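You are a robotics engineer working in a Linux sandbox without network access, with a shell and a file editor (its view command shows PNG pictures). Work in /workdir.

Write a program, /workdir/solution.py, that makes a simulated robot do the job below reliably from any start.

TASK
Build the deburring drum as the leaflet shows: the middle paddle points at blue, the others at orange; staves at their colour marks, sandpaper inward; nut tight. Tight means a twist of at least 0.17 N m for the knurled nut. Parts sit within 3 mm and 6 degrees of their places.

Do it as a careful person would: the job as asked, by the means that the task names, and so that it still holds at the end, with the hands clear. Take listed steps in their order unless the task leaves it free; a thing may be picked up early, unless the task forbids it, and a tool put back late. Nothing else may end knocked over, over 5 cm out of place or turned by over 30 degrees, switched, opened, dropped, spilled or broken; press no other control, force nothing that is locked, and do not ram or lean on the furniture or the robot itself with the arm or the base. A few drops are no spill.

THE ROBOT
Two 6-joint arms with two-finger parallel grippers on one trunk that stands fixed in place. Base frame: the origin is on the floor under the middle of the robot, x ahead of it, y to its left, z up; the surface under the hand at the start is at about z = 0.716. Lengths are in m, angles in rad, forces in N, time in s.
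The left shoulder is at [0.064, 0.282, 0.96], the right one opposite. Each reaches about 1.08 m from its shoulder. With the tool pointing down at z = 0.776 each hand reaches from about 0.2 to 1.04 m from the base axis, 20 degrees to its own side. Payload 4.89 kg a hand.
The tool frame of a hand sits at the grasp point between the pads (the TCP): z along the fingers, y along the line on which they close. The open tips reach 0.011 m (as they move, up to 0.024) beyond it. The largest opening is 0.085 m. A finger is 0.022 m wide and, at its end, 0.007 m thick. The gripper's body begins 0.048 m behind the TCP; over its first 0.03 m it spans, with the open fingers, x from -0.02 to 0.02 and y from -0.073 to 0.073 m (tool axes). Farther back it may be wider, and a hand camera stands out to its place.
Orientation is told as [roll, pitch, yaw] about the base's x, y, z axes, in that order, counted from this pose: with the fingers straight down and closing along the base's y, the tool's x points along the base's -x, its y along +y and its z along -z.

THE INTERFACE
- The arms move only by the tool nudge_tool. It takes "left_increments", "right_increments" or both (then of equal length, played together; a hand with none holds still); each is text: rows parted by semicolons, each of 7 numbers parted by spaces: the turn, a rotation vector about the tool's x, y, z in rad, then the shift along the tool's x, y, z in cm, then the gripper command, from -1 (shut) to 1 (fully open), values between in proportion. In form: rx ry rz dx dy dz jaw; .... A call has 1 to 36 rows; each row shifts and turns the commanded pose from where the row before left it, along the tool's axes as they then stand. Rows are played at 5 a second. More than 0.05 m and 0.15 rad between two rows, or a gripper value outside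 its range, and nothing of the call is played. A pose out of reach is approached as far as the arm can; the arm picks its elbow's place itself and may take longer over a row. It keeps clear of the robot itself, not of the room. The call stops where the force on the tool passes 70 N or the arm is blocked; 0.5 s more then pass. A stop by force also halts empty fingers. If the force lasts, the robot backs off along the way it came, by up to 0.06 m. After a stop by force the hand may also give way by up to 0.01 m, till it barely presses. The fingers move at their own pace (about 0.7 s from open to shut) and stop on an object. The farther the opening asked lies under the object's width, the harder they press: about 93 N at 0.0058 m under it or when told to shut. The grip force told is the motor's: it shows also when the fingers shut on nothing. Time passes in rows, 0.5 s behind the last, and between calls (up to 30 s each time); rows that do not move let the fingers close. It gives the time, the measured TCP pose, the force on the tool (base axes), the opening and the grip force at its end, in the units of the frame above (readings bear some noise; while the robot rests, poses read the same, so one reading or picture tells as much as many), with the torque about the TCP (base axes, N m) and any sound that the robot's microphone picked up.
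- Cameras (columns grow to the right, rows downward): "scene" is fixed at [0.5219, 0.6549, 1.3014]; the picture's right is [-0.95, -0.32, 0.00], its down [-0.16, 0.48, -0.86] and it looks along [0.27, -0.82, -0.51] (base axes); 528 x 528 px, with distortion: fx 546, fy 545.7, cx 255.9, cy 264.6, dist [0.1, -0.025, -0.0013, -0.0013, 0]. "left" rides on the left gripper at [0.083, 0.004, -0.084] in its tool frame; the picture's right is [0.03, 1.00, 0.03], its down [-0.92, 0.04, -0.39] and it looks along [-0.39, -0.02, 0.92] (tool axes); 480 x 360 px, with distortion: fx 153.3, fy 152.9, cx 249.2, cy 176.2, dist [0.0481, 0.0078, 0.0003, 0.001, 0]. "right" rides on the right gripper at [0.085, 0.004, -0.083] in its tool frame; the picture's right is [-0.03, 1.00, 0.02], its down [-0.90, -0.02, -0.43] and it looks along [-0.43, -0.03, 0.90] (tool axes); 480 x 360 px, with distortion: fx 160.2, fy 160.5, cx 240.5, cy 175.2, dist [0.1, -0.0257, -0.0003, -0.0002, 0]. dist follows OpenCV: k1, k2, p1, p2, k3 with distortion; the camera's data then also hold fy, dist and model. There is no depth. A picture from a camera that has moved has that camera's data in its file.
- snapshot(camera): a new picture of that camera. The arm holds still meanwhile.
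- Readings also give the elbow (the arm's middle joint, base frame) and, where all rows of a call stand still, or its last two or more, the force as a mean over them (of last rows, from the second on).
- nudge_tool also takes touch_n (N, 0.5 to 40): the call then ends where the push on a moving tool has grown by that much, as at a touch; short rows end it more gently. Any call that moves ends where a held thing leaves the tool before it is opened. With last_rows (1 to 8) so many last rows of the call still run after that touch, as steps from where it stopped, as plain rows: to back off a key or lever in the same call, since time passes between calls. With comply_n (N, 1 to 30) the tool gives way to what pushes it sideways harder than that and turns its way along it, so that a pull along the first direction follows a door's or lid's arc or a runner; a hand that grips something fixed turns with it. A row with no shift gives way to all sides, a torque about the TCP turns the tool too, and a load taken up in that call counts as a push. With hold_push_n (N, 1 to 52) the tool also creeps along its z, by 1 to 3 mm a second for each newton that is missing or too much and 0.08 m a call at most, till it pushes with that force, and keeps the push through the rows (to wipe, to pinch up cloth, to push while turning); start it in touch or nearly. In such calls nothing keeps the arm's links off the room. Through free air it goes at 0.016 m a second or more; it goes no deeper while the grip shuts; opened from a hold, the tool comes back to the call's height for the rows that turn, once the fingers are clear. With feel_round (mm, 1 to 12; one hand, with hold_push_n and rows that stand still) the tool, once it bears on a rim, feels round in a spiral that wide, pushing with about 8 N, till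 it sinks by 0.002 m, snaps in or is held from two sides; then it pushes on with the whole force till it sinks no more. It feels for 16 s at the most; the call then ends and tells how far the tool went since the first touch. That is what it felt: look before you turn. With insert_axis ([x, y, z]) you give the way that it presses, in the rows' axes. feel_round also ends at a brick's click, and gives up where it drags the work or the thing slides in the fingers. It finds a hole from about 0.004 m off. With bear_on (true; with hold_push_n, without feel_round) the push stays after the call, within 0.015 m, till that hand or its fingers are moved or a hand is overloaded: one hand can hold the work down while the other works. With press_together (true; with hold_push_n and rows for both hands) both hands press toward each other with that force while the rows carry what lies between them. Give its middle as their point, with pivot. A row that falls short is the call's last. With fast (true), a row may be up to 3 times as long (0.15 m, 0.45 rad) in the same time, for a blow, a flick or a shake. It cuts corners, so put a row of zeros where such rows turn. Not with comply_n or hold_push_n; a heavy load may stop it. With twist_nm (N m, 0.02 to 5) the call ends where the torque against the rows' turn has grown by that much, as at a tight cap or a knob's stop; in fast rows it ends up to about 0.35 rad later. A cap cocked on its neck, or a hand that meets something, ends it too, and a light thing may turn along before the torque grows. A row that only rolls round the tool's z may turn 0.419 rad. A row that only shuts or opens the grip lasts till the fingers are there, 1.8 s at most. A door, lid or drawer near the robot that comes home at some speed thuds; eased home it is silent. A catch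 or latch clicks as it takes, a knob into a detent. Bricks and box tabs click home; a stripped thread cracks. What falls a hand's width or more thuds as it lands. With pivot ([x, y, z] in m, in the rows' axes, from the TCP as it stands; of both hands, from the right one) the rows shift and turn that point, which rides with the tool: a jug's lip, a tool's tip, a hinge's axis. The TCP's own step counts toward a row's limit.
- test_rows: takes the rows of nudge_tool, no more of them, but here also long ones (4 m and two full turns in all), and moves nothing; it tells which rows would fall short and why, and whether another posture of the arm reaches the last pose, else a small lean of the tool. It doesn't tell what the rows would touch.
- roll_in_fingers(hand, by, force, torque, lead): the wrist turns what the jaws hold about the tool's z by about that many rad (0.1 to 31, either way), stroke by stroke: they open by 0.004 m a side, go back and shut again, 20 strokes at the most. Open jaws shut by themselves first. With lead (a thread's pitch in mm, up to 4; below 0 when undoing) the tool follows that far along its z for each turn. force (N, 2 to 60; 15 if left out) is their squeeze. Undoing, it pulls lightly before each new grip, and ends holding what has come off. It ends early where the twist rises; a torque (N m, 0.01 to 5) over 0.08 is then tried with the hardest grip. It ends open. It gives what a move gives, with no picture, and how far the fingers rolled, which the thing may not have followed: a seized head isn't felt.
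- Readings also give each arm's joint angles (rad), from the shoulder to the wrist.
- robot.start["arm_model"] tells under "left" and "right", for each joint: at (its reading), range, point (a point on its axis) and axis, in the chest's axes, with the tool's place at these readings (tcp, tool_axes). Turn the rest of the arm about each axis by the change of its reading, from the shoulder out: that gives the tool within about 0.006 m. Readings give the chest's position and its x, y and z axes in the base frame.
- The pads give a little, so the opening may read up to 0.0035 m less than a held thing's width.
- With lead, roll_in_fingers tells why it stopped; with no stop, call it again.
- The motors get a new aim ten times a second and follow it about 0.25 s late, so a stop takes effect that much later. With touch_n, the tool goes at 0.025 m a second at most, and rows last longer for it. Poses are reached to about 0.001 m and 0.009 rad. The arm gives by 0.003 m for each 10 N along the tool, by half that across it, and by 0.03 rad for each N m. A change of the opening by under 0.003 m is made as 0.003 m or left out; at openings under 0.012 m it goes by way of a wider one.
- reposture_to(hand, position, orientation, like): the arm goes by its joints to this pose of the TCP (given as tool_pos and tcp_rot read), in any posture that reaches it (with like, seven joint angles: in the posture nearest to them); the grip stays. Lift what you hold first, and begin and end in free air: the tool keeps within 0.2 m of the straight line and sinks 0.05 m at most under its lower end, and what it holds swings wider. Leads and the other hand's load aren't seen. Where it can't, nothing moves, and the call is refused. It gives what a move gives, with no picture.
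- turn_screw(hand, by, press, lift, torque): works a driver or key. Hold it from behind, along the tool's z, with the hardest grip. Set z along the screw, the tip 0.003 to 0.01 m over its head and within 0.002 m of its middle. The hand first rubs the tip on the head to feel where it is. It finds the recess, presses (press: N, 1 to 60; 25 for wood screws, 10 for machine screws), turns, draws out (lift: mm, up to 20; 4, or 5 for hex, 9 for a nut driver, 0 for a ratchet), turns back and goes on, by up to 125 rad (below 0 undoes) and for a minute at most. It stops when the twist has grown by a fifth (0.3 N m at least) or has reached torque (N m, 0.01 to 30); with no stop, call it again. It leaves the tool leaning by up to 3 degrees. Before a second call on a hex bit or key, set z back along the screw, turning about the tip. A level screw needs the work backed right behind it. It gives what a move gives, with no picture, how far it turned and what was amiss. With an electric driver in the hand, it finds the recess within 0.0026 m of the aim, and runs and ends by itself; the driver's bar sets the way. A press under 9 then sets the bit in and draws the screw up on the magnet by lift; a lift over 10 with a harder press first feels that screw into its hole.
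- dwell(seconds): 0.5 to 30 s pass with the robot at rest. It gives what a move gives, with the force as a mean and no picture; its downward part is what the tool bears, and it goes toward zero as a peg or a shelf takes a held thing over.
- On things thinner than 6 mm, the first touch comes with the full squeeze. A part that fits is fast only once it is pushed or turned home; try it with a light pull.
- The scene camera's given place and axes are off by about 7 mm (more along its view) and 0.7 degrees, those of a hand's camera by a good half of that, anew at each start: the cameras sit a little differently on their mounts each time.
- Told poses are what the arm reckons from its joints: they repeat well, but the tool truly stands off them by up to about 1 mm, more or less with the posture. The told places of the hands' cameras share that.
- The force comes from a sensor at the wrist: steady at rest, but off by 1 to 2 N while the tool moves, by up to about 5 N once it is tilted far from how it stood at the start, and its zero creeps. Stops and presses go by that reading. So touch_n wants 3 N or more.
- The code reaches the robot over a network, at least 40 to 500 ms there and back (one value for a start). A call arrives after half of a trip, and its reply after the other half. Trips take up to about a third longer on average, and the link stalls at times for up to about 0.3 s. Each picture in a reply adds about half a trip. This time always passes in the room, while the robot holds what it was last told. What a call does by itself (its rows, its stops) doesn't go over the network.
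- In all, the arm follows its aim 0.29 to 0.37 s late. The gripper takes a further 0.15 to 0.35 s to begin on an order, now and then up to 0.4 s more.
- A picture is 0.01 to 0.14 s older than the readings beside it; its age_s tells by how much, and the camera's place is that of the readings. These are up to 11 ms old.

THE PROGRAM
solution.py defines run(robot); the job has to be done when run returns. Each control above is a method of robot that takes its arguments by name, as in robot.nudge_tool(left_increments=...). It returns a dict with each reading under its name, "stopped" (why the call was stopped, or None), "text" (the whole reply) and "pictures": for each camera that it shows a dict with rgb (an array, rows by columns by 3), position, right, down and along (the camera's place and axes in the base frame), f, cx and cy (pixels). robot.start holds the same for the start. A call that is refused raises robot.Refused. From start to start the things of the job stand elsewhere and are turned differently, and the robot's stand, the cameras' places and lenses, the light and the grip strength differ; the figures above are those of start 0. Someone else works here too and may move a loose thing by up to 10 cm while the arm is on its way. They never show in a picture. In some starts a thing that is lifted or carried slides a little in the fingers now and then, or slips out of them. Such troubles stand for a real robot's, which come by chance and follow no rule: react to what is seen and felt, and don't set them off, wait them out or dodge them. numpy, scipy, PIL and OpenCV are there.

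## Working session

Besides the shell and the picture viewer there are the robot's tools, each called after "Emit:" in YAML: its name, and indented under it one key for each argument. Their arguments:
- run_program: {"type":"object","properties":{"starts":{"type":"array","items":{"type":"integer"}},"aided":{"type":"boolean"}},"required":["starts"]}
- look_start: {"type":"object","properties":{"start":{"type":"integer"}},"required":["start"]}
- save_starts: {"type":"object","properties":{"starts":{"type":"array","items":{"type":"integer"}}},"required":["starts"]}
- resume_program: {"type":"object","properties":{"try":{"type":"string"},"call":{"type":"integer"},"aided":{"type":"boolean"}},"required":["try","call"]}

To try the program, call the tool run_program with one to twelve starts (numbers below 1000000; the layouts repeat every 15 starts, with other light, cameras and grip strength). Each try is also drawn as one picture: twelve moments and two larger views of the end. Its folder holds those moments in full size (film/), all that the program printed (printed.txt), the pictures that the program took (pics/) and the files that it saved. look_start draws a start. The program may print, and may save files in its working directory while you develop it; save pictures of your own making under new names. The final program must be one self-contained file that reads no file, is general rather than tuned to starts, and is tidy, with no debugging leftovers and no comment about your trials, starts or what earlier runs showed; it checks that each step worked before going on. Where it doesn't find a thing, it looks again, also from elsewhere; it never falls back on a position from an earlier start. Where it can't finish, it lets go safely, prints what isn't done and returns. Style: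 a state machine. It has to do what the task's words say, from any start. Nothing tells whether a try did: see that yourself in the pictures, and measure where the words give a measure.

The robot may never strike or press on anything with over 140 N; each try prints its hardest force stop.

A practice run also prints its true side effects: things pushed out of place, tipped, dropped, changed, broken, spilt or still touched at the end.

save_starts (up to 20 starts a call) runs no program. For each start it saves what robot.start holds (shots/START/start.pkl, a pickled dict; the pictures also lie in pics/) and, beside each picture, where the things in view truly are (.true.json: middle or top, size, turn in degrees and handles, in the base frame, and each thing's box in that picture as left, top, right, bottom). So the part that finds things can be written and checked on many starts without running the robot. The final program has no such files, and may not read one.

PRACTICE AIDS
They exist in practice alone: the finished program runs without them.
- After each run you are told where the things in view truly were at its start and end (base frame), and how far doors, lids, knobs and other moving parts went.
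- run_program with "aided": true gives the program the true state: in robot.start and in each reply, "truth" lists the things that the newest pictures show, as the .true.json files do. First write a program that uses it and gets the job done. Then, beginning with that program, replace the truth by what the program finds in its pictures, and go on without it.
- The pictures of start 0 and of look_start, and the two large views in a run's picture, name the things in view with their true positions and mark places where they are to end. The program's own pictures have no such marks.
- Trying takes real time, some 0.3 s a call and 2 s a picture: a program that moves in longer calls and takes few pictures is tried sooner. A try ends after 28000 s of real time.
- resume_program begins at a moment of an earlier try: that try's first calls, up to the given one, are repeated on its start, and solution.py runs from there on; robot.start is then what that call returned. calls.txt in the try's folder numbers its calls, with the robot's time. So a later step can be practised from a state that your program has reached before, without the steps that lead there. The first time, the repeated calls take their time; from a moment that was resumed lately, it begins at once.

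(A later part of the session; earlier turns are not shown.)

View /workdir/v/a.png

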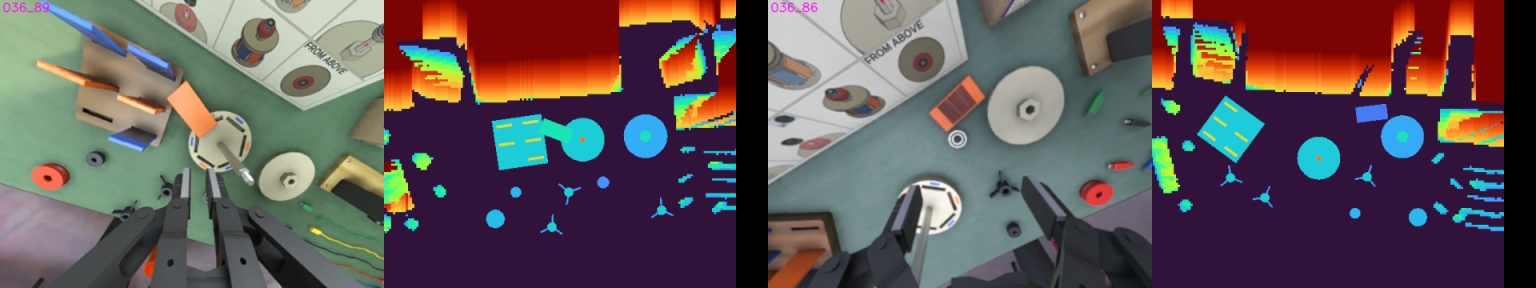

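```bash
cd /workdir && export OMP_NUM_THREADS=1 OPENBLAS_NUM_THREADS=1 && cat build.sh && ./build.sh && wc -l solution.py && awk 'length>120' solution.py | head; grep -n "DBG\|inject\|open(\|pickle\|truth" solution.py | head; python -m pyflakes solution.py 2>&1 | head
```

```text
#!/bin/bash
# ./build.sh dev -> with recorder; ./build.sh -> final
cd /workdir
if [ "$1" = inject ]; then cat src/*.py dev/rec.py dev/inject.py > solution.py; elif [ "$1" = dev ]; then cat src/*.py dev/rec.py > solution.py; else cat src/*.py | grep -v '#DBG' > solution.py; fi
python -m py_compile solution.py && rm -rf __pycache__ && wc -l solution.py
2131 solution.py
2131 solution.py
python3.13: No module named pyflakes
```

```bash
cd /workdir && diff <(cat /tmp/solution_031.py) solution.py | head -400
```

```text
407c407
< STAVE_STRIPS = [MM * vector(np.arange(-14, 15, 2), 3, z) for z in (79.5, 59)]
---
> STAVE_STRIPS = [MM * vector(np.arange(-14, 15, 2), 3, z) for z in (76.5, 64.5)]
904,905c904,905
<     def press(self, force, turns=(0, 0), **options):
<         """Presses straight down while the hand rolls through `turns`, and eases off.
---
>     def press(self, force, poses, **options):
>         """Presses down while the hand goes through the poses, and eases off.
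910c910
<         stop = self.send(self.aim @ turn(z=turns), hold_push_n=force, **options)
---
>         stop = self.send(poses, hold_push_n=force, **options)
1057c1057
<     """How much redder than blue, and how bright, a view shows the points; NaN if it shows too few of them."""
---
>     """The logarithms of the red and the blue that a view shows at the points; NaN if it shows too few of them."""
1060,1062c1060,1061
<         return np.nan, np.nan
<     red, _, blue = np.log(sample(view.rgb, view.project(points[seen])) + 8).T
<     return np.median(red - blue), np.median(np.maximum(red, blue))
---
>         return np.full(2, np.nan)
>     return np.median(np.log(sample(view.rgb, view.project(points[seen])) + 8), 0)[::2]
1227c1226
<             fits.append((refine([view], [trial], scene, spread, trial.pose) - 0.08 * swept, trial.pose))
---
>             fits.append((refine([view], [trial], scene, spread, trial.pose) - 0.2 * swept, trial.pose))
1290c1289
<             votes += (-1) ** k * np.nan_to_num(tint(view, base.points(mark), self.things)[0])
---
>             votes += (-1) ** k * np.nan_to_num(tint(view, base.points(mark), self.things) @ (1, -1))
1295c1294,1297
<         """Sets a stave's colour and turns its model's y toward the sandpaper. Returns how sure that is."""
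---
>         """Sets a stave's colour and turns its model's y toward the sandpaper. Returns how sure that is.
> 
>         The stave's own colour falls off sharply at the border of the sandpaper.
>         """
1299,1300c1301,1303
<             (redness, end), (_, middle) = (tint(view, strip, self.things) for strip in strips)
<             way = view.eye - strips[1].mean(0)
---
>             outside, inside = (tint(view, strip, self.things) for strip in strips)
>             redness, way = outside[0] - outside[1], view.eye - strips[1].mean(0)
>             fall = (outside - inside)[0 if redness > 0 else 1]
1302c1305
<             if fineness > 0.9 and abs(redness) > 0.3 and np.isfinite(middle):
---
>             if fineness > 0.8 and abs(redness) > 0.3 and np.isfinite(fall):
1304c1307
<                 sureness += fineness * face * np.clip((end - middle - 0.25) / 0.15, -1, 1)
---
>                 sureness += fineness * face * np.clip((fall - 0.22) / 0.12, -1, 1)
1400c1403
<                     for lean, low in ((30, 62), (45, 62), (60, 62), (65, 35), (85, 62), (85, 35), (115, 56))]
---
>                     for lean, low in ((30, 62), (45, 62), (60, 62), (45, 35), (65, 35), (85, 62), (85, 35), (115, 56))]
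1488c1491,1492
<         return self.ends(thing, thing.pose, terrain, GAP_TO_TAKE, 0.05) + self.awkwardness(thing)
---
>         opened, shut = (self.ends(thing, thing.pose, terrain, gap, 0.05) for gap in (GAP_TO_TAKE, 0))
>         return np.maximum(opened, shut) + self.awkwardness(thing)
1581a1586,1616
>     @staticmethod
>     def open_ways(stave, terrain):
>         """The level shifts by which a lying stave slides onto the bare bench without running into anything."""
>         ways = np.vstack([regular(far, 16) for far in (0.025, 0.05, 0.08, 0.11, 0.15)])
>         patch = stave.points(vector(*grid(MM * np.linspace(-17, 17, 6), 0, MM * np.linspace(4, 84, 11))))
>         relief = map_value(terrain.relief, patch + np.linspace(0, ways[:, None], 16))
>         caught = (terrain.height + relief > patch[:, 2] + 0.003).sum(-1)
>         return ways[(caught.max(0) == caught[0]) & ~relief[-1].any(-1)]
> 
>     def drag_move(self, stave):
>         """The move that slides a lying stave, under the shut fingertips, to where it can be gripped."""
>         terrain, face = self.bench.terrain([stave]), np.sign(stave.pose[2, 1]) * STAVE.corners[:, 1].max()
>         normal, moves = unit(face * stave.pose[:3, 1]), []
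>         flat = (shift(*stave.middle) @ turn(*unit(np.cross(normal, UP)) * np.arccos(min(normal[2], 1)))
>                 @ shift(*-stave.middle) @ stave.pose)
>         yaw, lean, along = grid(np.arange(0, 360, 30) * DEG, np.r_[0, 20, -20, 40] * DEG, np.r_[0, 24, -24] * MM)
>         tools = (shift(*stave.points(vector(0, face, STAVE.height / 2 + along)).T) @ leaning(yaw, lean)
>                  @ shift(np.sign(lean) * HALF_PAD, 0, -fingertip(0)))
>         starts = [pose_costs(arm, terrain, tools, 0, 0.03) + lean ** 2 + 20 * abs(along) for arm in self.arms]
>         ways = self.open_ways(stave, terrain) + (terrain.height + abs(face) - stave.middle[2]) * UP
>         for way in ways if normal[2] > 0.7 else ():
>             seat = Seat(STAVE, shift(*way) @ flat)
>             regrip = (self.ends(stave, seat.pose, terrain, GAP_TO_TAKE + 0.008, 0.05) + self.awkwardness(stave)).min()
>             for arm, start in zip(self.arms, starts):
>                 best = np.argsort(start)[:24]
>                 costs = start[best] + np.max([pose_costs(arm, terrain, shift(*step) @ tools[best], 0, 0.03)
>                                               for step in np.linspace(0, way, 5)[1:]], 0)
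>                 touch = Grasp(inverse(stave.pose) @ tools[best[costs.argmin()]], 0, 0, ())
>                 moves.append(Move(costs.min() + regrip + 5 * length(way), arm, stave, seat, touch))
>         return cheapest(moves)
> 
1619a1655
>     DRAG = enum.auto()
1634c1670
< MOST_TROUBLES, MOST_MOVES, MOST_TRIES, MOST_STROKES = 7, 45, 3, 24
---
> MOST_TROUBLES, MOST_MOVES, MOST_TRIES, MOST_DRAGS, MOST_STROKES = 7, 45, 3, 4, 24
1637c1673
< NUDGE, PUSH, HOLD_DOWN = 10, 12, 24
---
> DRAG_PUSH, NUDGE, PUSH, HOLD_DOWN = 6, 10, 12, 24
1662c1698
<         self.troubles = self.moves = 0
---
>         self.troubles = self.moves = self.drags = 0
1889a1926,1930
>         if (move.cost > OUT_OF_REACH or move.thing not in fallen) and self.drags < MOST_DRAGS:
>             drag = cheapest(self.planner.drag_move(thing) for thing in fallen if thing.kind is STAVE)
>             if drag.cost < OUT_OF_REACH:
>                 self.move, self.drags = drag, self.drags + 1
>                 return State.DRAG
1897a1939,1951
>     def drag(self):
>         """Slides a fallen stave into the open, to be looked for anew there."""
>         move, arm, stave = self.move, self.move.arm, self.move.thing
>         start, way = stave.pose @ move.grasp.tool, move.seat.pose[:2, 3] - stave.position[:2]
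>         self.use(arm)
>         arm.travel(shift(z=0.015) @ start, self.bench.terrain(), 0)
>         self.bench.missing.append(stave)
>         if not arm.slide(shift(z=-0.008) @ start, 0.0015, touch_n=TOUCH):
>             raise Trouble(f"the fingers did not touch the {stave}")
>         arm.press(DRAG_PUSH, shift(*np.linspace(0, way, ROWS_A_CALL).T) @ arm.aim, insert_axis=list(-arm.aim[2, :3]))
>         stave.put(shift(*(arm.tool - start)[:2, 3]) @ stave.pose)
>         return State.SEEK
> 
1949c2003
<                 arm.press(PUSH, feel_round=reach, insert_axis=list(-arm.aim[2, :3]))
---
>                 arm.press(PUSH, np.stack([arm.aim] * 2), feel_round=reach, insert_axis=list(-arm.aim[2, :3]))
1990a2045,2046
>         long_stroke = turn(z=np.arange(0, 2 * arm.linkage.most_roll - 0.3, 0.3))
>         slow_stroke = turn(z=np.maximum(np.arange(-0.4, 1.2, 0.08), 0))
1995c2051
<                 stop, twist = arm.press(push, np.maximum(np.arange(-0.4, 1.2, 0.08), 0), twist_nm=TIGHT)
---
>                 stop, twist = arm.press(push, arm.aim @ slow_stroke, twist_nm=TIGHT)
2001c2057
<                 stop, _ = arm.press(TOUCH, np.arange(0, 2 * arm.linkage.most_roll - 0.3, 0.3), twist_nm=SNUG)
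---
>                 stop, _ = arm.press(TOUCH, arm.aim @ long_stroke, twist_nm=SNUG)
```

Emit:
run_program:
  starts: [110,111,112,113,114,115,116,117,118,119]

```text
start 110: the program ran to its end; ended at 846 s after 328 calls; force stops 0; side effects: none; picture: runs/037_start110/film.png
truly, at the start (base frame, m): drum base middle [0.932, 0.105, 0.788], turned 81.0 degrees; sanding stave middle [0.914, 0.273, 0.76], turned 113.0 degrees; sanding stave middle [0.867, 0.253, 0.76], turned 113.0 degrees; sanding stave middle [0.933, 0.363, 0.76], turned -67.0 degrees; sanding stave middle [0.885, 0.342, 0.76], turned -67.0 degrees; sanding stave middle [0.962, 0.293, 0.76], turned -67.0 degrees; sanding stave middle [0.837, 0.322, 0.76], turned -67.0 degrees; drum paddle middle [0.785, 0.149, 0.722], turned 41.0 degrees; drum paddle middle [0.735, 0.068, 0.722], turned -123.0 degrees; drum paddle middle [0.745, -0.024, 0.722], turned -167.0 degrees; drum end disc middle [0.951, -0.089, 0.725], turned -170.0 degrees; ball bearing middle [0.808, -0.169, 0.716], turned 161.0 degrees; drive pulley middle [0.76, -0.209, 0.719], turned -168.0 degrees; knurled nut middle [0.917, -0.261, 0.719], turned -179.0 degrees; thumb nut middle [0.721, 0.375, 0.719], turned -125.0 degrees; press punch middle [0.722, 0.543, 0.738], turned -112.0 degrees
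truly, at the end (base frame, m): drum base middle [0.848, 0.114, 0.788], turned 69.0 degrees; sanding stave middle [0.855, 0.069, 0.76], turned -171.0 degrees; sanding stave middle [0.813, 0.086, 0.76], turned 129.0 degrees; sanding stave middle [0.806, 0.131, 0.76], turned 69.0 degrees; sanding stave middle [0.891, 0.098, 0.76], turned -112.0 degrees; drum end disc middle [0.848, 0.114, 0.809], turned -171.0 degrees; drive pulley middle [0.848, 0.114, 0.84], turned -174.0 degrees; knurled nut middle [0.848, 0.114, 0.856], turned 176.0 degrees; press punch middle [0.722, 0.543, 0.738], turned -112.0 degrees; press punch middle [0.756, 0.528, 0.738], turned -112.0 degrees; punch holder middle [0.735, 0.69, 0.717], turned -72.0 degrees; press punch middle [0.79, 0.514, 0.738], turned -112.0 degrees; punch rack middle [0.773, 0.521, 0.724], turned -112.0 degrees
The drum is built and its nut is tight.

start 111: the program ran to its end; ended at 852 s after 301 calls; force stops 0; side effects: none; picture: runs/037_start111/film.png
truly, at the start (base frame, m): drum base middle [0.744, -0.11, 0.801], turned 22.0 degrees; sanding stave middle [0.764, 0.09, 0.771], turned -80.0 degrees; sanding stave middle [0.71, 0.08, 0.771], turned 99.0 degrees; sanding stave middle [0.819, 0.1, 0.771], turned -80.0 degrees; sanding stave middle [0.695, 0.159, 0.771], turned -80.0 degrees; sanding stave middle [0.804, 0.179, 0.771], turned -81.0 degrees; sanding stave middle [0.75, 0.169, 0.771], turned -80.0 degrees; drum paddle middle [0.599, 0.132, 0.73], turned 98.0 degrees; drum paddle middle [0.596, -0.25, 0.73], turned -88.0 degrees; drum paddle middle [0.586, -0.134, 0.73], turned -56.0 degrees; drum end disc middle [0.767, -0.306, 0.733], turned -157.0 degrees;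 ball bearing middle [0.569, -0.352, 0.723], turned 76.0 degrees; drive pulley middle [0.597, -0.033, 0.727], turned 119.0 degrees; knurled nut middle [0.625, -0.299, 0.726], turned -63.0 degrees; black plug middle [0.661, -0.408, 0.724], turned -35.0 degrees; press punch middle [0.612, 0.36, 0.745], turned -82.0 degrees
truly, at the end (base frame, m): drum base middle [0.747, -0.11, 0.801], turned 9.0 degrees; sanding stave middle [0.709, -0.14, 0.771], turned 129.0 degrees; sanding stave middle [0.786, -0.079, 0.771], turned -52.0 degrees; sanding stave middle [0.793, -0.128, 0.771], turned -111.0 degrees; sanding stave middle [0.755, -0.158, 0.771], turned -171.0 degrees; sanding stave middle [0.74, -0.061, 0.771], turned 9.0 degrees; sanding stave middle [0.702, -0.092, 0.771], turned 68.0 degrees; drum paddle middle [0.746, -0.102, 0.796], turned 9.0 degrees; drum paddle middle [0.739, -0.107, 0.773], turned 69.0 degrees; drum paddle middle [0.74, -0.115, 0.751], turned 129.0 degrees; drum end disc middle [0.747, -0.11, 0.824], turned -112.0 degrees; drive pulley middle [0.747, -0.11, 0.857], turned -52.0 degrees; knurled nut middle [0.747, -0.11, 0.874], turned 132.0 degrees; punch holder middle [0.539, 0.533, 0.725], turned -92.0 degrees; blue plug middle [0.569, -0.499, 0.723], turned -11.0 degrees; red plug middle [0.609, -0.459, 0.723], turned 1.0 degrees
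The drum is built and its nut is tight.

start 112: the program ran to its end; ended at 876 s after 310 calls; force stops 0; side effects: none; picture: runs/037_start112/film.png
truly, at the start (base frame, m): drum base middle [0.788, -0.113, 0.794], turned 113.0 degrees; sanding stave middle [0.749, 0.127, 0.765], turned -105.0 degrees; sanding stave middle [0.768, 0.205, 0.765], turned -104.0 degrees; sanding stave middle [0.695, 0.14, 0.765], turned -104.0 degrees; sanding stave middle [0.715, 0.219, 0.765], turned 76.0 degrees; sanding stave middle [0.822, 0.192, 0.765], turned 76.0 degrees; sanding stave middle [0.802, 0.113, 0.765], turned 76.0 degrees; drum paddle middle [0.59, -0.315, 0.724], turned 113.0 degrees; drum paddle middle [0.641, -0.031, 0.724], turned -49.0 degrees; drum paddle middle [0.608, -0.194, 0.724], turned 54.0 degrees; drum end disc middle [0.788, -0.296, 0.727], turned -7.0 degrees; ball bearing middle [0.595, -0.135, 0.717], turned 106.0 degrees; drive pulley middle [0.619, 0.152, 0.721], turned -90.0 degrees; knurled nut middle [0.673, -0.15, 0.721], turned -12.0 degrees; red plug middle [0.584, -0.398, 0.717], turned -10.0 degrees; thumb nut middle [0.666, 0.275, 0.721], turned -131.0 degrees
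truly, at the end (base frame, m): drum base middle [0.792, -0.111, 0.794], turned 110.0 degrees; sanding stave middle [0.746, -0.127, 0.765], turned 110.0 degrees; sanding stave middle [0.838, -0.095, 0.765], turned -70.0 degrees; sanding stave middle [0.829, -0.142, 0.765], turned -130.0 degrees; sanding stave middle [0.755, -0.079, 0.765], turned 50.0 degrees; sanding stave middle [0.801, -0.063, 0.765], turned -10.0 degrees; sanding stave middle [0.783, -0.159, 0.765], turned 170.0 degrees; drum paddle middle [0.798, -0.116, 0.745], turned -130.0 degrees; drum paddle middle [0.786, -0.105, 0.767], turned 50.0 degrees; drum paddle middle [0.798, -0.116, 0.789], turned -131.0 degrees; drum end disc middle [0.792, -0.111, 0.818], turned 48.0 degrees; ball bearing middle [0.793, -0.111, 0.837], turned 141.0 degrees; drive pulley middle [0.792, -0.111, 0.85], turned -12.0 degrees; knurled nut middle [0.792, -0.111, 0.867], turned 36.0 degrees; blue plug middle [0.536, -0.47, 0.717], turned -9.0 degrees; yellow plug middle [0.684, -0.525, 0.717], turned 15.0 degrees
The drum is built and its nut is tight.

start 113: the program ran to its end; ended at 1020 s after 362 calls; force stops 0; side effects: none; picture: runs/037_start113/film.png
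truly, at the start (base frame, m): drum base middle [0.873, 0.065, 0.806], turned -47.0 degrees; sanding stave middle [0.914, 0.323, 0.778], turned -77.0 degrees; sanding stave middle [0.863, 0.311, 0.778], turned -77.0 degrees; sanding stave middle [0.83, 0.226, 0.778], turned -77.0 degrees; sanding stave middle [0.88, 0.237, 0.778], turned 103.0 degrees; sanding stave middle [0.931, 0.249, 0.778], turned -77.0 degrees; sanding stave middle [0.812, 0.3, 0.778], turned -77.0 degrees; drum paddle middle [0.718, 0.162, 0.74], turned -10.0 degrees; drum paddle middle [0.793, -0.087, 0.74], turned 37.0 degrees; drum paddle middle [0.761, -0.003, 0.74], turned 166.0 degrees; drum end disc middle [0.975, -0.121, 0.743], turned 177.0 degrees; ball bearing middle [1.012, 0.022, 0.734], turned 125.0 degrees; drive pulley middle [0.719, 0.07, 0.737], turned 61.0 degrees; knurled nut middle [0.792, -0.194, 0.737], turned 103.0 degrees; thumb nut middle [0.725, 0.416, 0.737], turned -103.0 degrees; press punch middle [0.73, 0.509, 0.756], turned -100.0 degrees
truly, at the end (base frame, m): drum base middle [0.833, 0.099, 0.806], turned -102.0 degrees; sanding stave middle [0.848, 0.055, 0.778], turned -162.0 degrees; sanding stave middle [0.802, 0.064, 0.778], turned 138.0 degrees; sanding stave middle [0.788, 0.108, 0.778], turned 78.0 degrees; drum end disc middle [0.833, 0.099, 0.828], turned 137.0 degrees; drive pulley middle [0.833, 0.099, 0.859], turned -102.0 degrees; knurled nut middle [0.833, 0.099, 0.875], turned -91.0 degrees; press punch middle [0.73, 0.509, 0.756], turned -100.0 degrees; punch holder middle [0.745, 0.651, 0.735], turned -77.0 degrees; press punch middle [0.767, 0.502, 0.756], turned -100.0 degrees; thumb nut middle [0.725, 0.416, 0.737], turned -103.0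 degrees; blue plug middle [0.708, -0.38, 0.734], turned 55.0 degrees; punch rack middle [0.786, 0.499, 0.742], turned -100.0 degrees; press punch middle [0.804, 0.495, 0.756], turned -100.0 degrees
CALIBRATE: too few pictures show the base where it was
The drum is built and its nut is tight.

start 114: the program ran to its end; ended at 802 s after 309 calls; force stops 0; side effects: none; picture: runs/037_start114/film.png
truly, at the start (base frame, m): drum base middle [0.816, -0.273, 0.788], turned -33.0 degrees; sanding stave middle [0.882, 0.015, 0.762], turned 64.0 degrees; sanding stave middle [0.838, 0.036, 0.762], turned 64.0 degrees; sanding stave middle [0.806, -0.028, 0.762], turned 64.0 degrees; sanding stave middle [0.85, -0.05, 0.762], turned 64.0 degrees; sanding stave middle [0.926, -0.007, 0.762], turned 64.0 degrees; sanding stave middle [0.894, -0.071, 0.762], turned 64.0 degrees; drum paddle middle [0.766, 0.067, 0.726], turned 51.0 degrees; drum paddle middle [0.681, -0.155, 0.726], turned -31.0 degrees; drum paddle middle [0.678, -0.343, 0.726], turned -139.0 degrees; drum end disc middle [0.727, -0.478, 0.729], turned -94.0 degrees; ball bearing middle [0.571, -0.407, 0.72], turned -6.0 degrees; drive pulley middle [0.601, -0.236, 0.723], turned -37.0 degrees; knurled nut middle [0.594, -0.364, 0.723], turned -126.0 degrees; red plug middle [0.512, -0.521, 0.72], turned -59.0 degrees; black plug middle [0.585, -0.549, 0.721], turned -11.0 degrees
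truly, at the end (base frame, m): drum base middle [0.76, -0.279, 0.788], turned -43.0 degrees; sanding stave middle [0.772, -0.32, 0.762], turned -163.0 degrees; sanding stave middle [0.789, -0.247, 0.762], turned -42.0 degrees; sanding stave middle [0.73, -0.311, 0.762], turned 137.0 degrees; sanding stave middle [0.717, -0.269, 0.762], turned 77.0 degrees; sanding stave middle [0.747, -0.237, 0.762], turned 18.0 degrees; drum paddle middle [0.765, -0.274, 0.784], turned -43.0 degrees; drum paddle middle [0.762, -0.286, 0.745], turned -163.0 degrees; drum paddle middle [0.755, -0.284, 0.764], turned 137.0 degrees; drum end disc middle [0.76, -0.279, 0.809], turned -163.0 degrees; ball bearing middle [0.76, -0.279, 0.827], turned 147.0 degrees; drive pulley middle [0.76, -0.279, 0.838], turned -42.0 degrees; knurled nut middle [0.76, -0.279, 0.853], turned 53.0 degrees; blue plug middle [0.487, -0.591, 0.72], turned -8.0 degrees; yellow plug middle [0.553, -0.608, 0.72], turned 23.0 degrees; red plug middle [0.512, -0.521, 0.72], turned -59.0 degrees
The drum is built and its nut is tight.

start 115: the program ran to its end; ended at 907 s after 336 calls; force stops 0; side effects: none; picture: runs/037_start115/film.png
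truly, at the start (base frame, m): drum base middle [0.905, 0.038, 0.8], turned -89.0 degrees; sanding stave middle [0.743, 0.331, 0.773], turned 87.0 degrees; sanding stave middle [0.74, 0.26, 0.773], turned 87.0 degrees; sanding stave middle [0.792, 0.329, 0.773], turned 87.0 degrees; sanding stave middle [0.838, 0.256, 0.773], turned -93.0 degrees; sanding stave middle [0.789, 0.258, 0.773], turned 89.0 degrees; sanding stave middle [0.841, 0.327, 0.773], turned 87.0 degrees; drum paddle middle [0.705, 0.013, 0.737], turned -76.0 degrees; drum paddle middle [0.812, 0.067, 0.737], turned -77.0 degrees; drum paddle middle [0.822, -0.097, 0.737], turned 135.0 degrees; drum end disc middle [0.95, -0.111, 0.74], turned -77.0 degrees; ball bearing middle [0.735, -0.122, 0.731], turned 76.0 degrees; drive pulley middle [0.802, 0.144, 0.735], turned -79.0 degrees; knurled nut middle [0.776, -0.147, 0.734], turned 130.0 degrees; thumb nut middle [0.654, 0.438, 0.734], turned -124.0 degrees; press punch middle [0.628, 0.53, 0.754], turned -79.0 degrees
truly, at the end (base frame, m): drum base middle [0.865, 0.051, 0.8], turned -89.0 degrees; sanding stave middle [0.821, 0.051, 0.773], turned 91.0 degrees; sanding stave middle [0.908, 0.052, 0.773], turned -89.0 degrees; sanding stave middle [0.887, 0.014, 0.773], turned -149.0 degrees; sanding stave middle [0.844, 0.013, 0.773], turned 151.0 degrees; drum end disc middle [0.864, 0.051, 0.82], turned -90.0 degrees; drive pulley middle [0.864, 0.051, 0.849], turned -31.0 degrees; knurled nut middle [0.865, 0.051, 0.865], turned 73.0 degrees; press punch middle [0.628, 0.53, 0.754], turned -79.0 degrees; press punch middle [0.665, 0.537, 0.754], turned -79.0 degrees; press punch middle [0.702, 0.544, 0.754], turned -79.0 degrees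; punch rack middle [0.684, 0.541, 0.74], turned -79.0 degrees; punch holder middle [0.658, 0.692, 0.734], turned -73.0 degrees; thumb nut middle [0.654, 0.438, 0.734], turned -124.0 degrees; press punch middle [0.739, 0.552, 0.754], turned -79.0 degrees; press bed middle [0.748, 0.759, 0.784], turned -70.0 degrees
APPROACH: the paddle is not where it was
GRASP: the fingers did not close on the nut
The drum is built and its nut is tight.

start 116: the program ran to its end; ended at 885 s after 345 calls; force stops 0; side effects: none; picture: runs/037_start116/film.png
truly, at the start (base frame, m): drum base middle [0.82, 0.026, 0.801], turned -77.0 degrees; sanding stave middle [0.921, 0.215, 0.773], turned -126.0 degrees; sanding stave middle [0.839, 0.275, 0.773], turned 52.0 degrees; sanding stave middle [0.882, 0.335, 0.773], turned -126.0 degrees; sanding stave middle [0.965, 0.275, 0.773], turned -126.0 degrees; sanding stave middle [0.88, 0.245, 0.773], turned -126.0 degrees; sanding stave middle [0.924, 0.305, 0.773], turned 54.0 degrees; drum paddle middle [0.759, 0.282, 0.736], turned 39.0 degrees; drum paddle middle [0.707, 0.187, 0.736], turned 7.0 degrees; drum paddle middle [0.773, -0.114, 0.736], turned -109.0 degrees; drum end disc middle [0.88, -0.212, 0.739], turned -84.0 degrees; ball bearing middle [0.9, -0.079, 0.73], turned 61.0 degrees; drive pulley middle [0.65, -0.256, 0.733], turned 99.0 degrees; knurled nut middle [0.662, -0.077, 0.733], turned 8.0 degrees; thumb nut middle [0.686, 0.4, 0.733], turned -91.0 degrees; press punch middle [0.746, 0.446, 0.752], turned -75.0 degrees
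truly, at the end (base frame, m): drum base middle [0.818, 0.024, 0.801], turned -94.0 degrees; sanding stave middle [0.773, 0.027, 0.773], turned 86.0 degrees; sanding stave middle [0.798, 0.065, 0.773], turned 26.0 degrees; sanding stave middle [0.863, 0.022, 0.773], turned -94.0 degrees; sanding stave middle [0.843, 0.062, 0.773], turned -34.0 degrees; drum paddle middle [0.821, 0.017, 0.776], turned -154.0 degrees; drum end disc middle [0.818, 0.024, 0.822], turned -94.0 degrees; drive pulley middle [0.818, 0.025, 0.852], turned -32.0 degrees; knurled nut middle [0.818, 0.024, 0.868], turned -148.0 degrees; punch holder middle [0.714, 0.627, 0.731], turned -83.0 degrees; blue plug middle [0.651, -0.373, 0.73], turned 26.0 degrees
CARRY: stopped in row 1 (left hand): the held thing left the tool
The drum is built and its nut is tight.

start 117: the program ran to its end; ended at 792 s after 305 calls; force stops 0; side effects: none; picture: runs/037_start117/film.png
truly, at the start (base frame, m): drum base middle [0.833, 0.176, 0.794], turned 168.0 degrees; sanding stave middle [0.775, 0.359, 0.767], turned 113.0 degrees; sanding stave middle [0.683, 0.32, 0.767], turned 113.0 degrees; sanding stave middle [0.701, 0.406, 0.767], turned 113.0 degrees; sanding stave middle [0.729, 0.34, 0.767], turned 113.0 degrees; sanding stave middle [0.746, 0.426, 0.767], turned 113.0 degrees; sanding stave middle [0.655, 0.387, 0.767], turned 113.0 degrees; drum paddle middle [0.677, 0.19, 0.73], turned -104.0 degrees; drum paddle middle [0.764, -0.125, 0.73], turned 129.0 degrees; drum paddle middle [0.647, 0.019, 0.73], turned 90.0 degrees; drum end disc middle [0.839, -0.001, 0.734], turned 88.0 degrees; ball bearing middle [0.72, 0.002, 0.725], turned 6.0 degrees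; drive pulley middle [0.593, 0.129, 0.728], turned -4.0 degrees; knurled nut middle [0.853, -0.102, 0.728], turned 165.0 degrees; thumb nut middle [0.505, 0.439, 0.728], turned -41.0 degrees; press punch middle [0.594, 0.53, 0.745], turned -46.0 degrees
truly, at the end (base frame, m): drum base middle [0.844, 0.173, 0.794], turned 137.0 degrees; sanding stave middle [0.831, 0.216, 0.767], turned 17.0 degrees; sanding stave middle [0.813, 0.142, 0.767], turned 136.0 degrees; sanding stave middle [0.801, 0.184, 0.767], turned 77.0 degrees; drum end disc middle [0.844, 0.173, 0.815], turned 76.0 degrees; drive pulley middle [0.844, 0.173, 0.845], turned -42.0 degrees; knurled nut middle [0.844, 0.173, 0.86], turned 39.0 degrees; press punch middle [0.594, 0.53, 0.745], turned -46.0 degrees; press punch middle [0.619, 0.554, 0.745], turned -46.0 degrees; press punch middle [0.643, 0.578, 0.745], turned -46.0 degrees; punch holder middle [0.508, 0.723, 0.726], turned -97.0 degrees; punch rack middle [0.631, 0.566, 0.732], turned -46.0 degrees; thumb nut middle [0.505, 0.439, 0.728], turned -41.0 degrees; press bed middle [0.603, 0.765, 0.779], turned -88.0 degrees; thumb nut middle [0.669, 0.493, 0.728], turned -111.0 degrees; palm knob middle [0.722, 0.529, 0.738], turned -109.0 degrees
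The drum is built and its nut is tight.

start 118: the program ran to its end; ended at 799 s after 310 calls; force stops 0; side effects: none; picture: runs/037_start118/film.png
truly, at the start (base frame, m): drum base middle [0.792, -0.202, 0.8], turned 179.0 degrees; sanding stave middle [0.772, -0.006, 0.772], turned 87.0 degrees; sanding stave middle [0.873, -0.011, 0.772], turned -93.0 degrees; sanding stave middle [0.87, -0.086, 0.772], turned -94.0 degrees; sanding stave middle [0.819, -0.083, 0.772], turned 87.0 degrees; sanding stave middle [0.768, -0.081, 0.772], turned -93.0 degrees; sanding stave middle [0.823, -0.009, 0.772], turned 87.0 degrees; drum paddle middle [0.635, 0.073, 0.735], turned -73.0 degrees; drum paddle middle [0.639, -0.087, 0.735], turned -92.0 degrees; drum paddle middle [0.66, -0.316, 0.735], turned 115.0 degrees; drum end disc middle [0.756, -0.415, 0.738], turned 147.0 degrees; ball bearing middle [0.555, -0.149, 0.729], turned 59.0 degrees; drive pulley middle [0.541, -0.244, 0.732], turned -88.0 degrees; knurled nut middle [0.551, -0.372, 0.732], turned 77.0 degrees; red plug middle [0.497, -0.53, 0.729], turned 36.0 degrees; black plug middle [0.564, -0.601, 0.73], turned -9.0 degrees
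truly, at the end (base frame, m): drum base middle [0.794, -0.202, 0.8], turned 179.0 degrees; sanding stave middle [0.794, -0.247, 0.772], turned 179.0 degrees; sanding stave middle [0.833, -0.225, 0.772], turned -120.0 degrees; sanding stave middle [0.833, -0.18, 0.772], turned -61.0 degrees; sanding stave middle [0.755, -0.225, 0.772], turned 119.0 degrees; sanding stave middle [0.755, -0.18, 0.772], turned 59.0 degrees; drum paddle middle [0.794, -0.21, 0.795], turned 179.0 degrees; drum paddle middle [0.788, -0.206, 0.775], turned 119.0 degrees; drum paddle middle [0.787, -0.199, 0.754], turned 60.0 degrees; drum end disc middle [0.794, -0.202, 0.821], turned 179.0 degrees; ball bearing middle [0.794, -0.203, 0.839], turned 164.0 degrees; drive pulley middle [0.794, -0.202, 0.851], turned -1.0 degrees; knurled nut middle [0.794, -0.202, 0.867], turned -65.0 degrees; blue plug middle [0.488, -0.628, 0.729], turned -12.0 degrees; red plug middle [0.497, -0.53, 0.729], turned 36.0 degrees; black plug middle [0.564, -0.601, 0.73], turned -9.0 degrees
APPROACH: the paddle is not where it was
The drum is built and its nut is tight.

start 119: the program ran to its end; ended at 1038 s after 344 calls; force stops 0; side effects: none; picture: runs/037_start119/film.png
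truly, at the start (base frame, m): drum base middle [0.873, -0.065, 0.794], turned 85.0 degrees; sanding stave middle [0.808, 0.144, 0.766], turned 98.0 degrees; sanding stave middle [0.819, 0.069, 0.766], turned 98.0 degrees; sanding stave middle [0.86, 0.152, 0.766], turned 98.0 degrees; sanding stave middle [0.911, 0.159, 0.766], turned 98.0 degrees; sanding stave middle [0.871, 0.076, 0.766], turned 98.0 degrees; sanding stave middle [0.922, 0.084, 0.766], turned -81.0 degrees; drum paddle middle [0.669, -0.297, 0.728], turned 156.0 degrees; drum paddle middle [0.62, 0.016, 0.728], turned 146.0 degrees; drum paddle middle [0.728, -0.019, 0.728], turned -39.0 degrees; drum end disc middle [0.883, -0.243, 0.731], turned -58.0 degrees; ball bearing middle [0.751, -0.122, 0.722], turned -138.0 degrees; drive pulley middle [0.646, 0.184, 0.725], turned -140.0 degrees; knurled nut middle [0.722, 0.126, 0.725], turned 172.0 degrees; press punch middle [0.688, 0.443, 0.741], turned -72.0 degrees; red plug middle [0.696, -0.357, 0.722], turned 28.0 degrees
truly, at the end (base frame, m): drum base middle [0.835, -0.066, 0.794], turned 82.0 degrees; sanding stave middle [0.863, -0.029, 0.766], turned -38.0 degrees; sanding stave middle [0.806, -0.102, 0.766], turned 142.0 degrees; sanding stave middle [0.88, -0.072, 0.766], turned -98.0 degrees; sanding stave middle [0.789, -0.059, 0.766], turned 82.0 degrees; sanding stave middle [0.818, -0.023, 0.766], turned 22.0 degrees; drum end disc middle [0.835, -0.066, 0.816], turned 22.0 degrees; ball bearing middle [0.835, -0.066, 0.835], turned -101.0 degrees; drive pulley middle [0.834, -0.066, 0.847], turned -98.0 degrees; knurled nut middle [0.835, -0.066, 0.863], turned -25.0 degrees; blue plug middle [0.682, -0.451, 0.722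], turned 40.0 degrees
The drum is built and its nut is tight.
```

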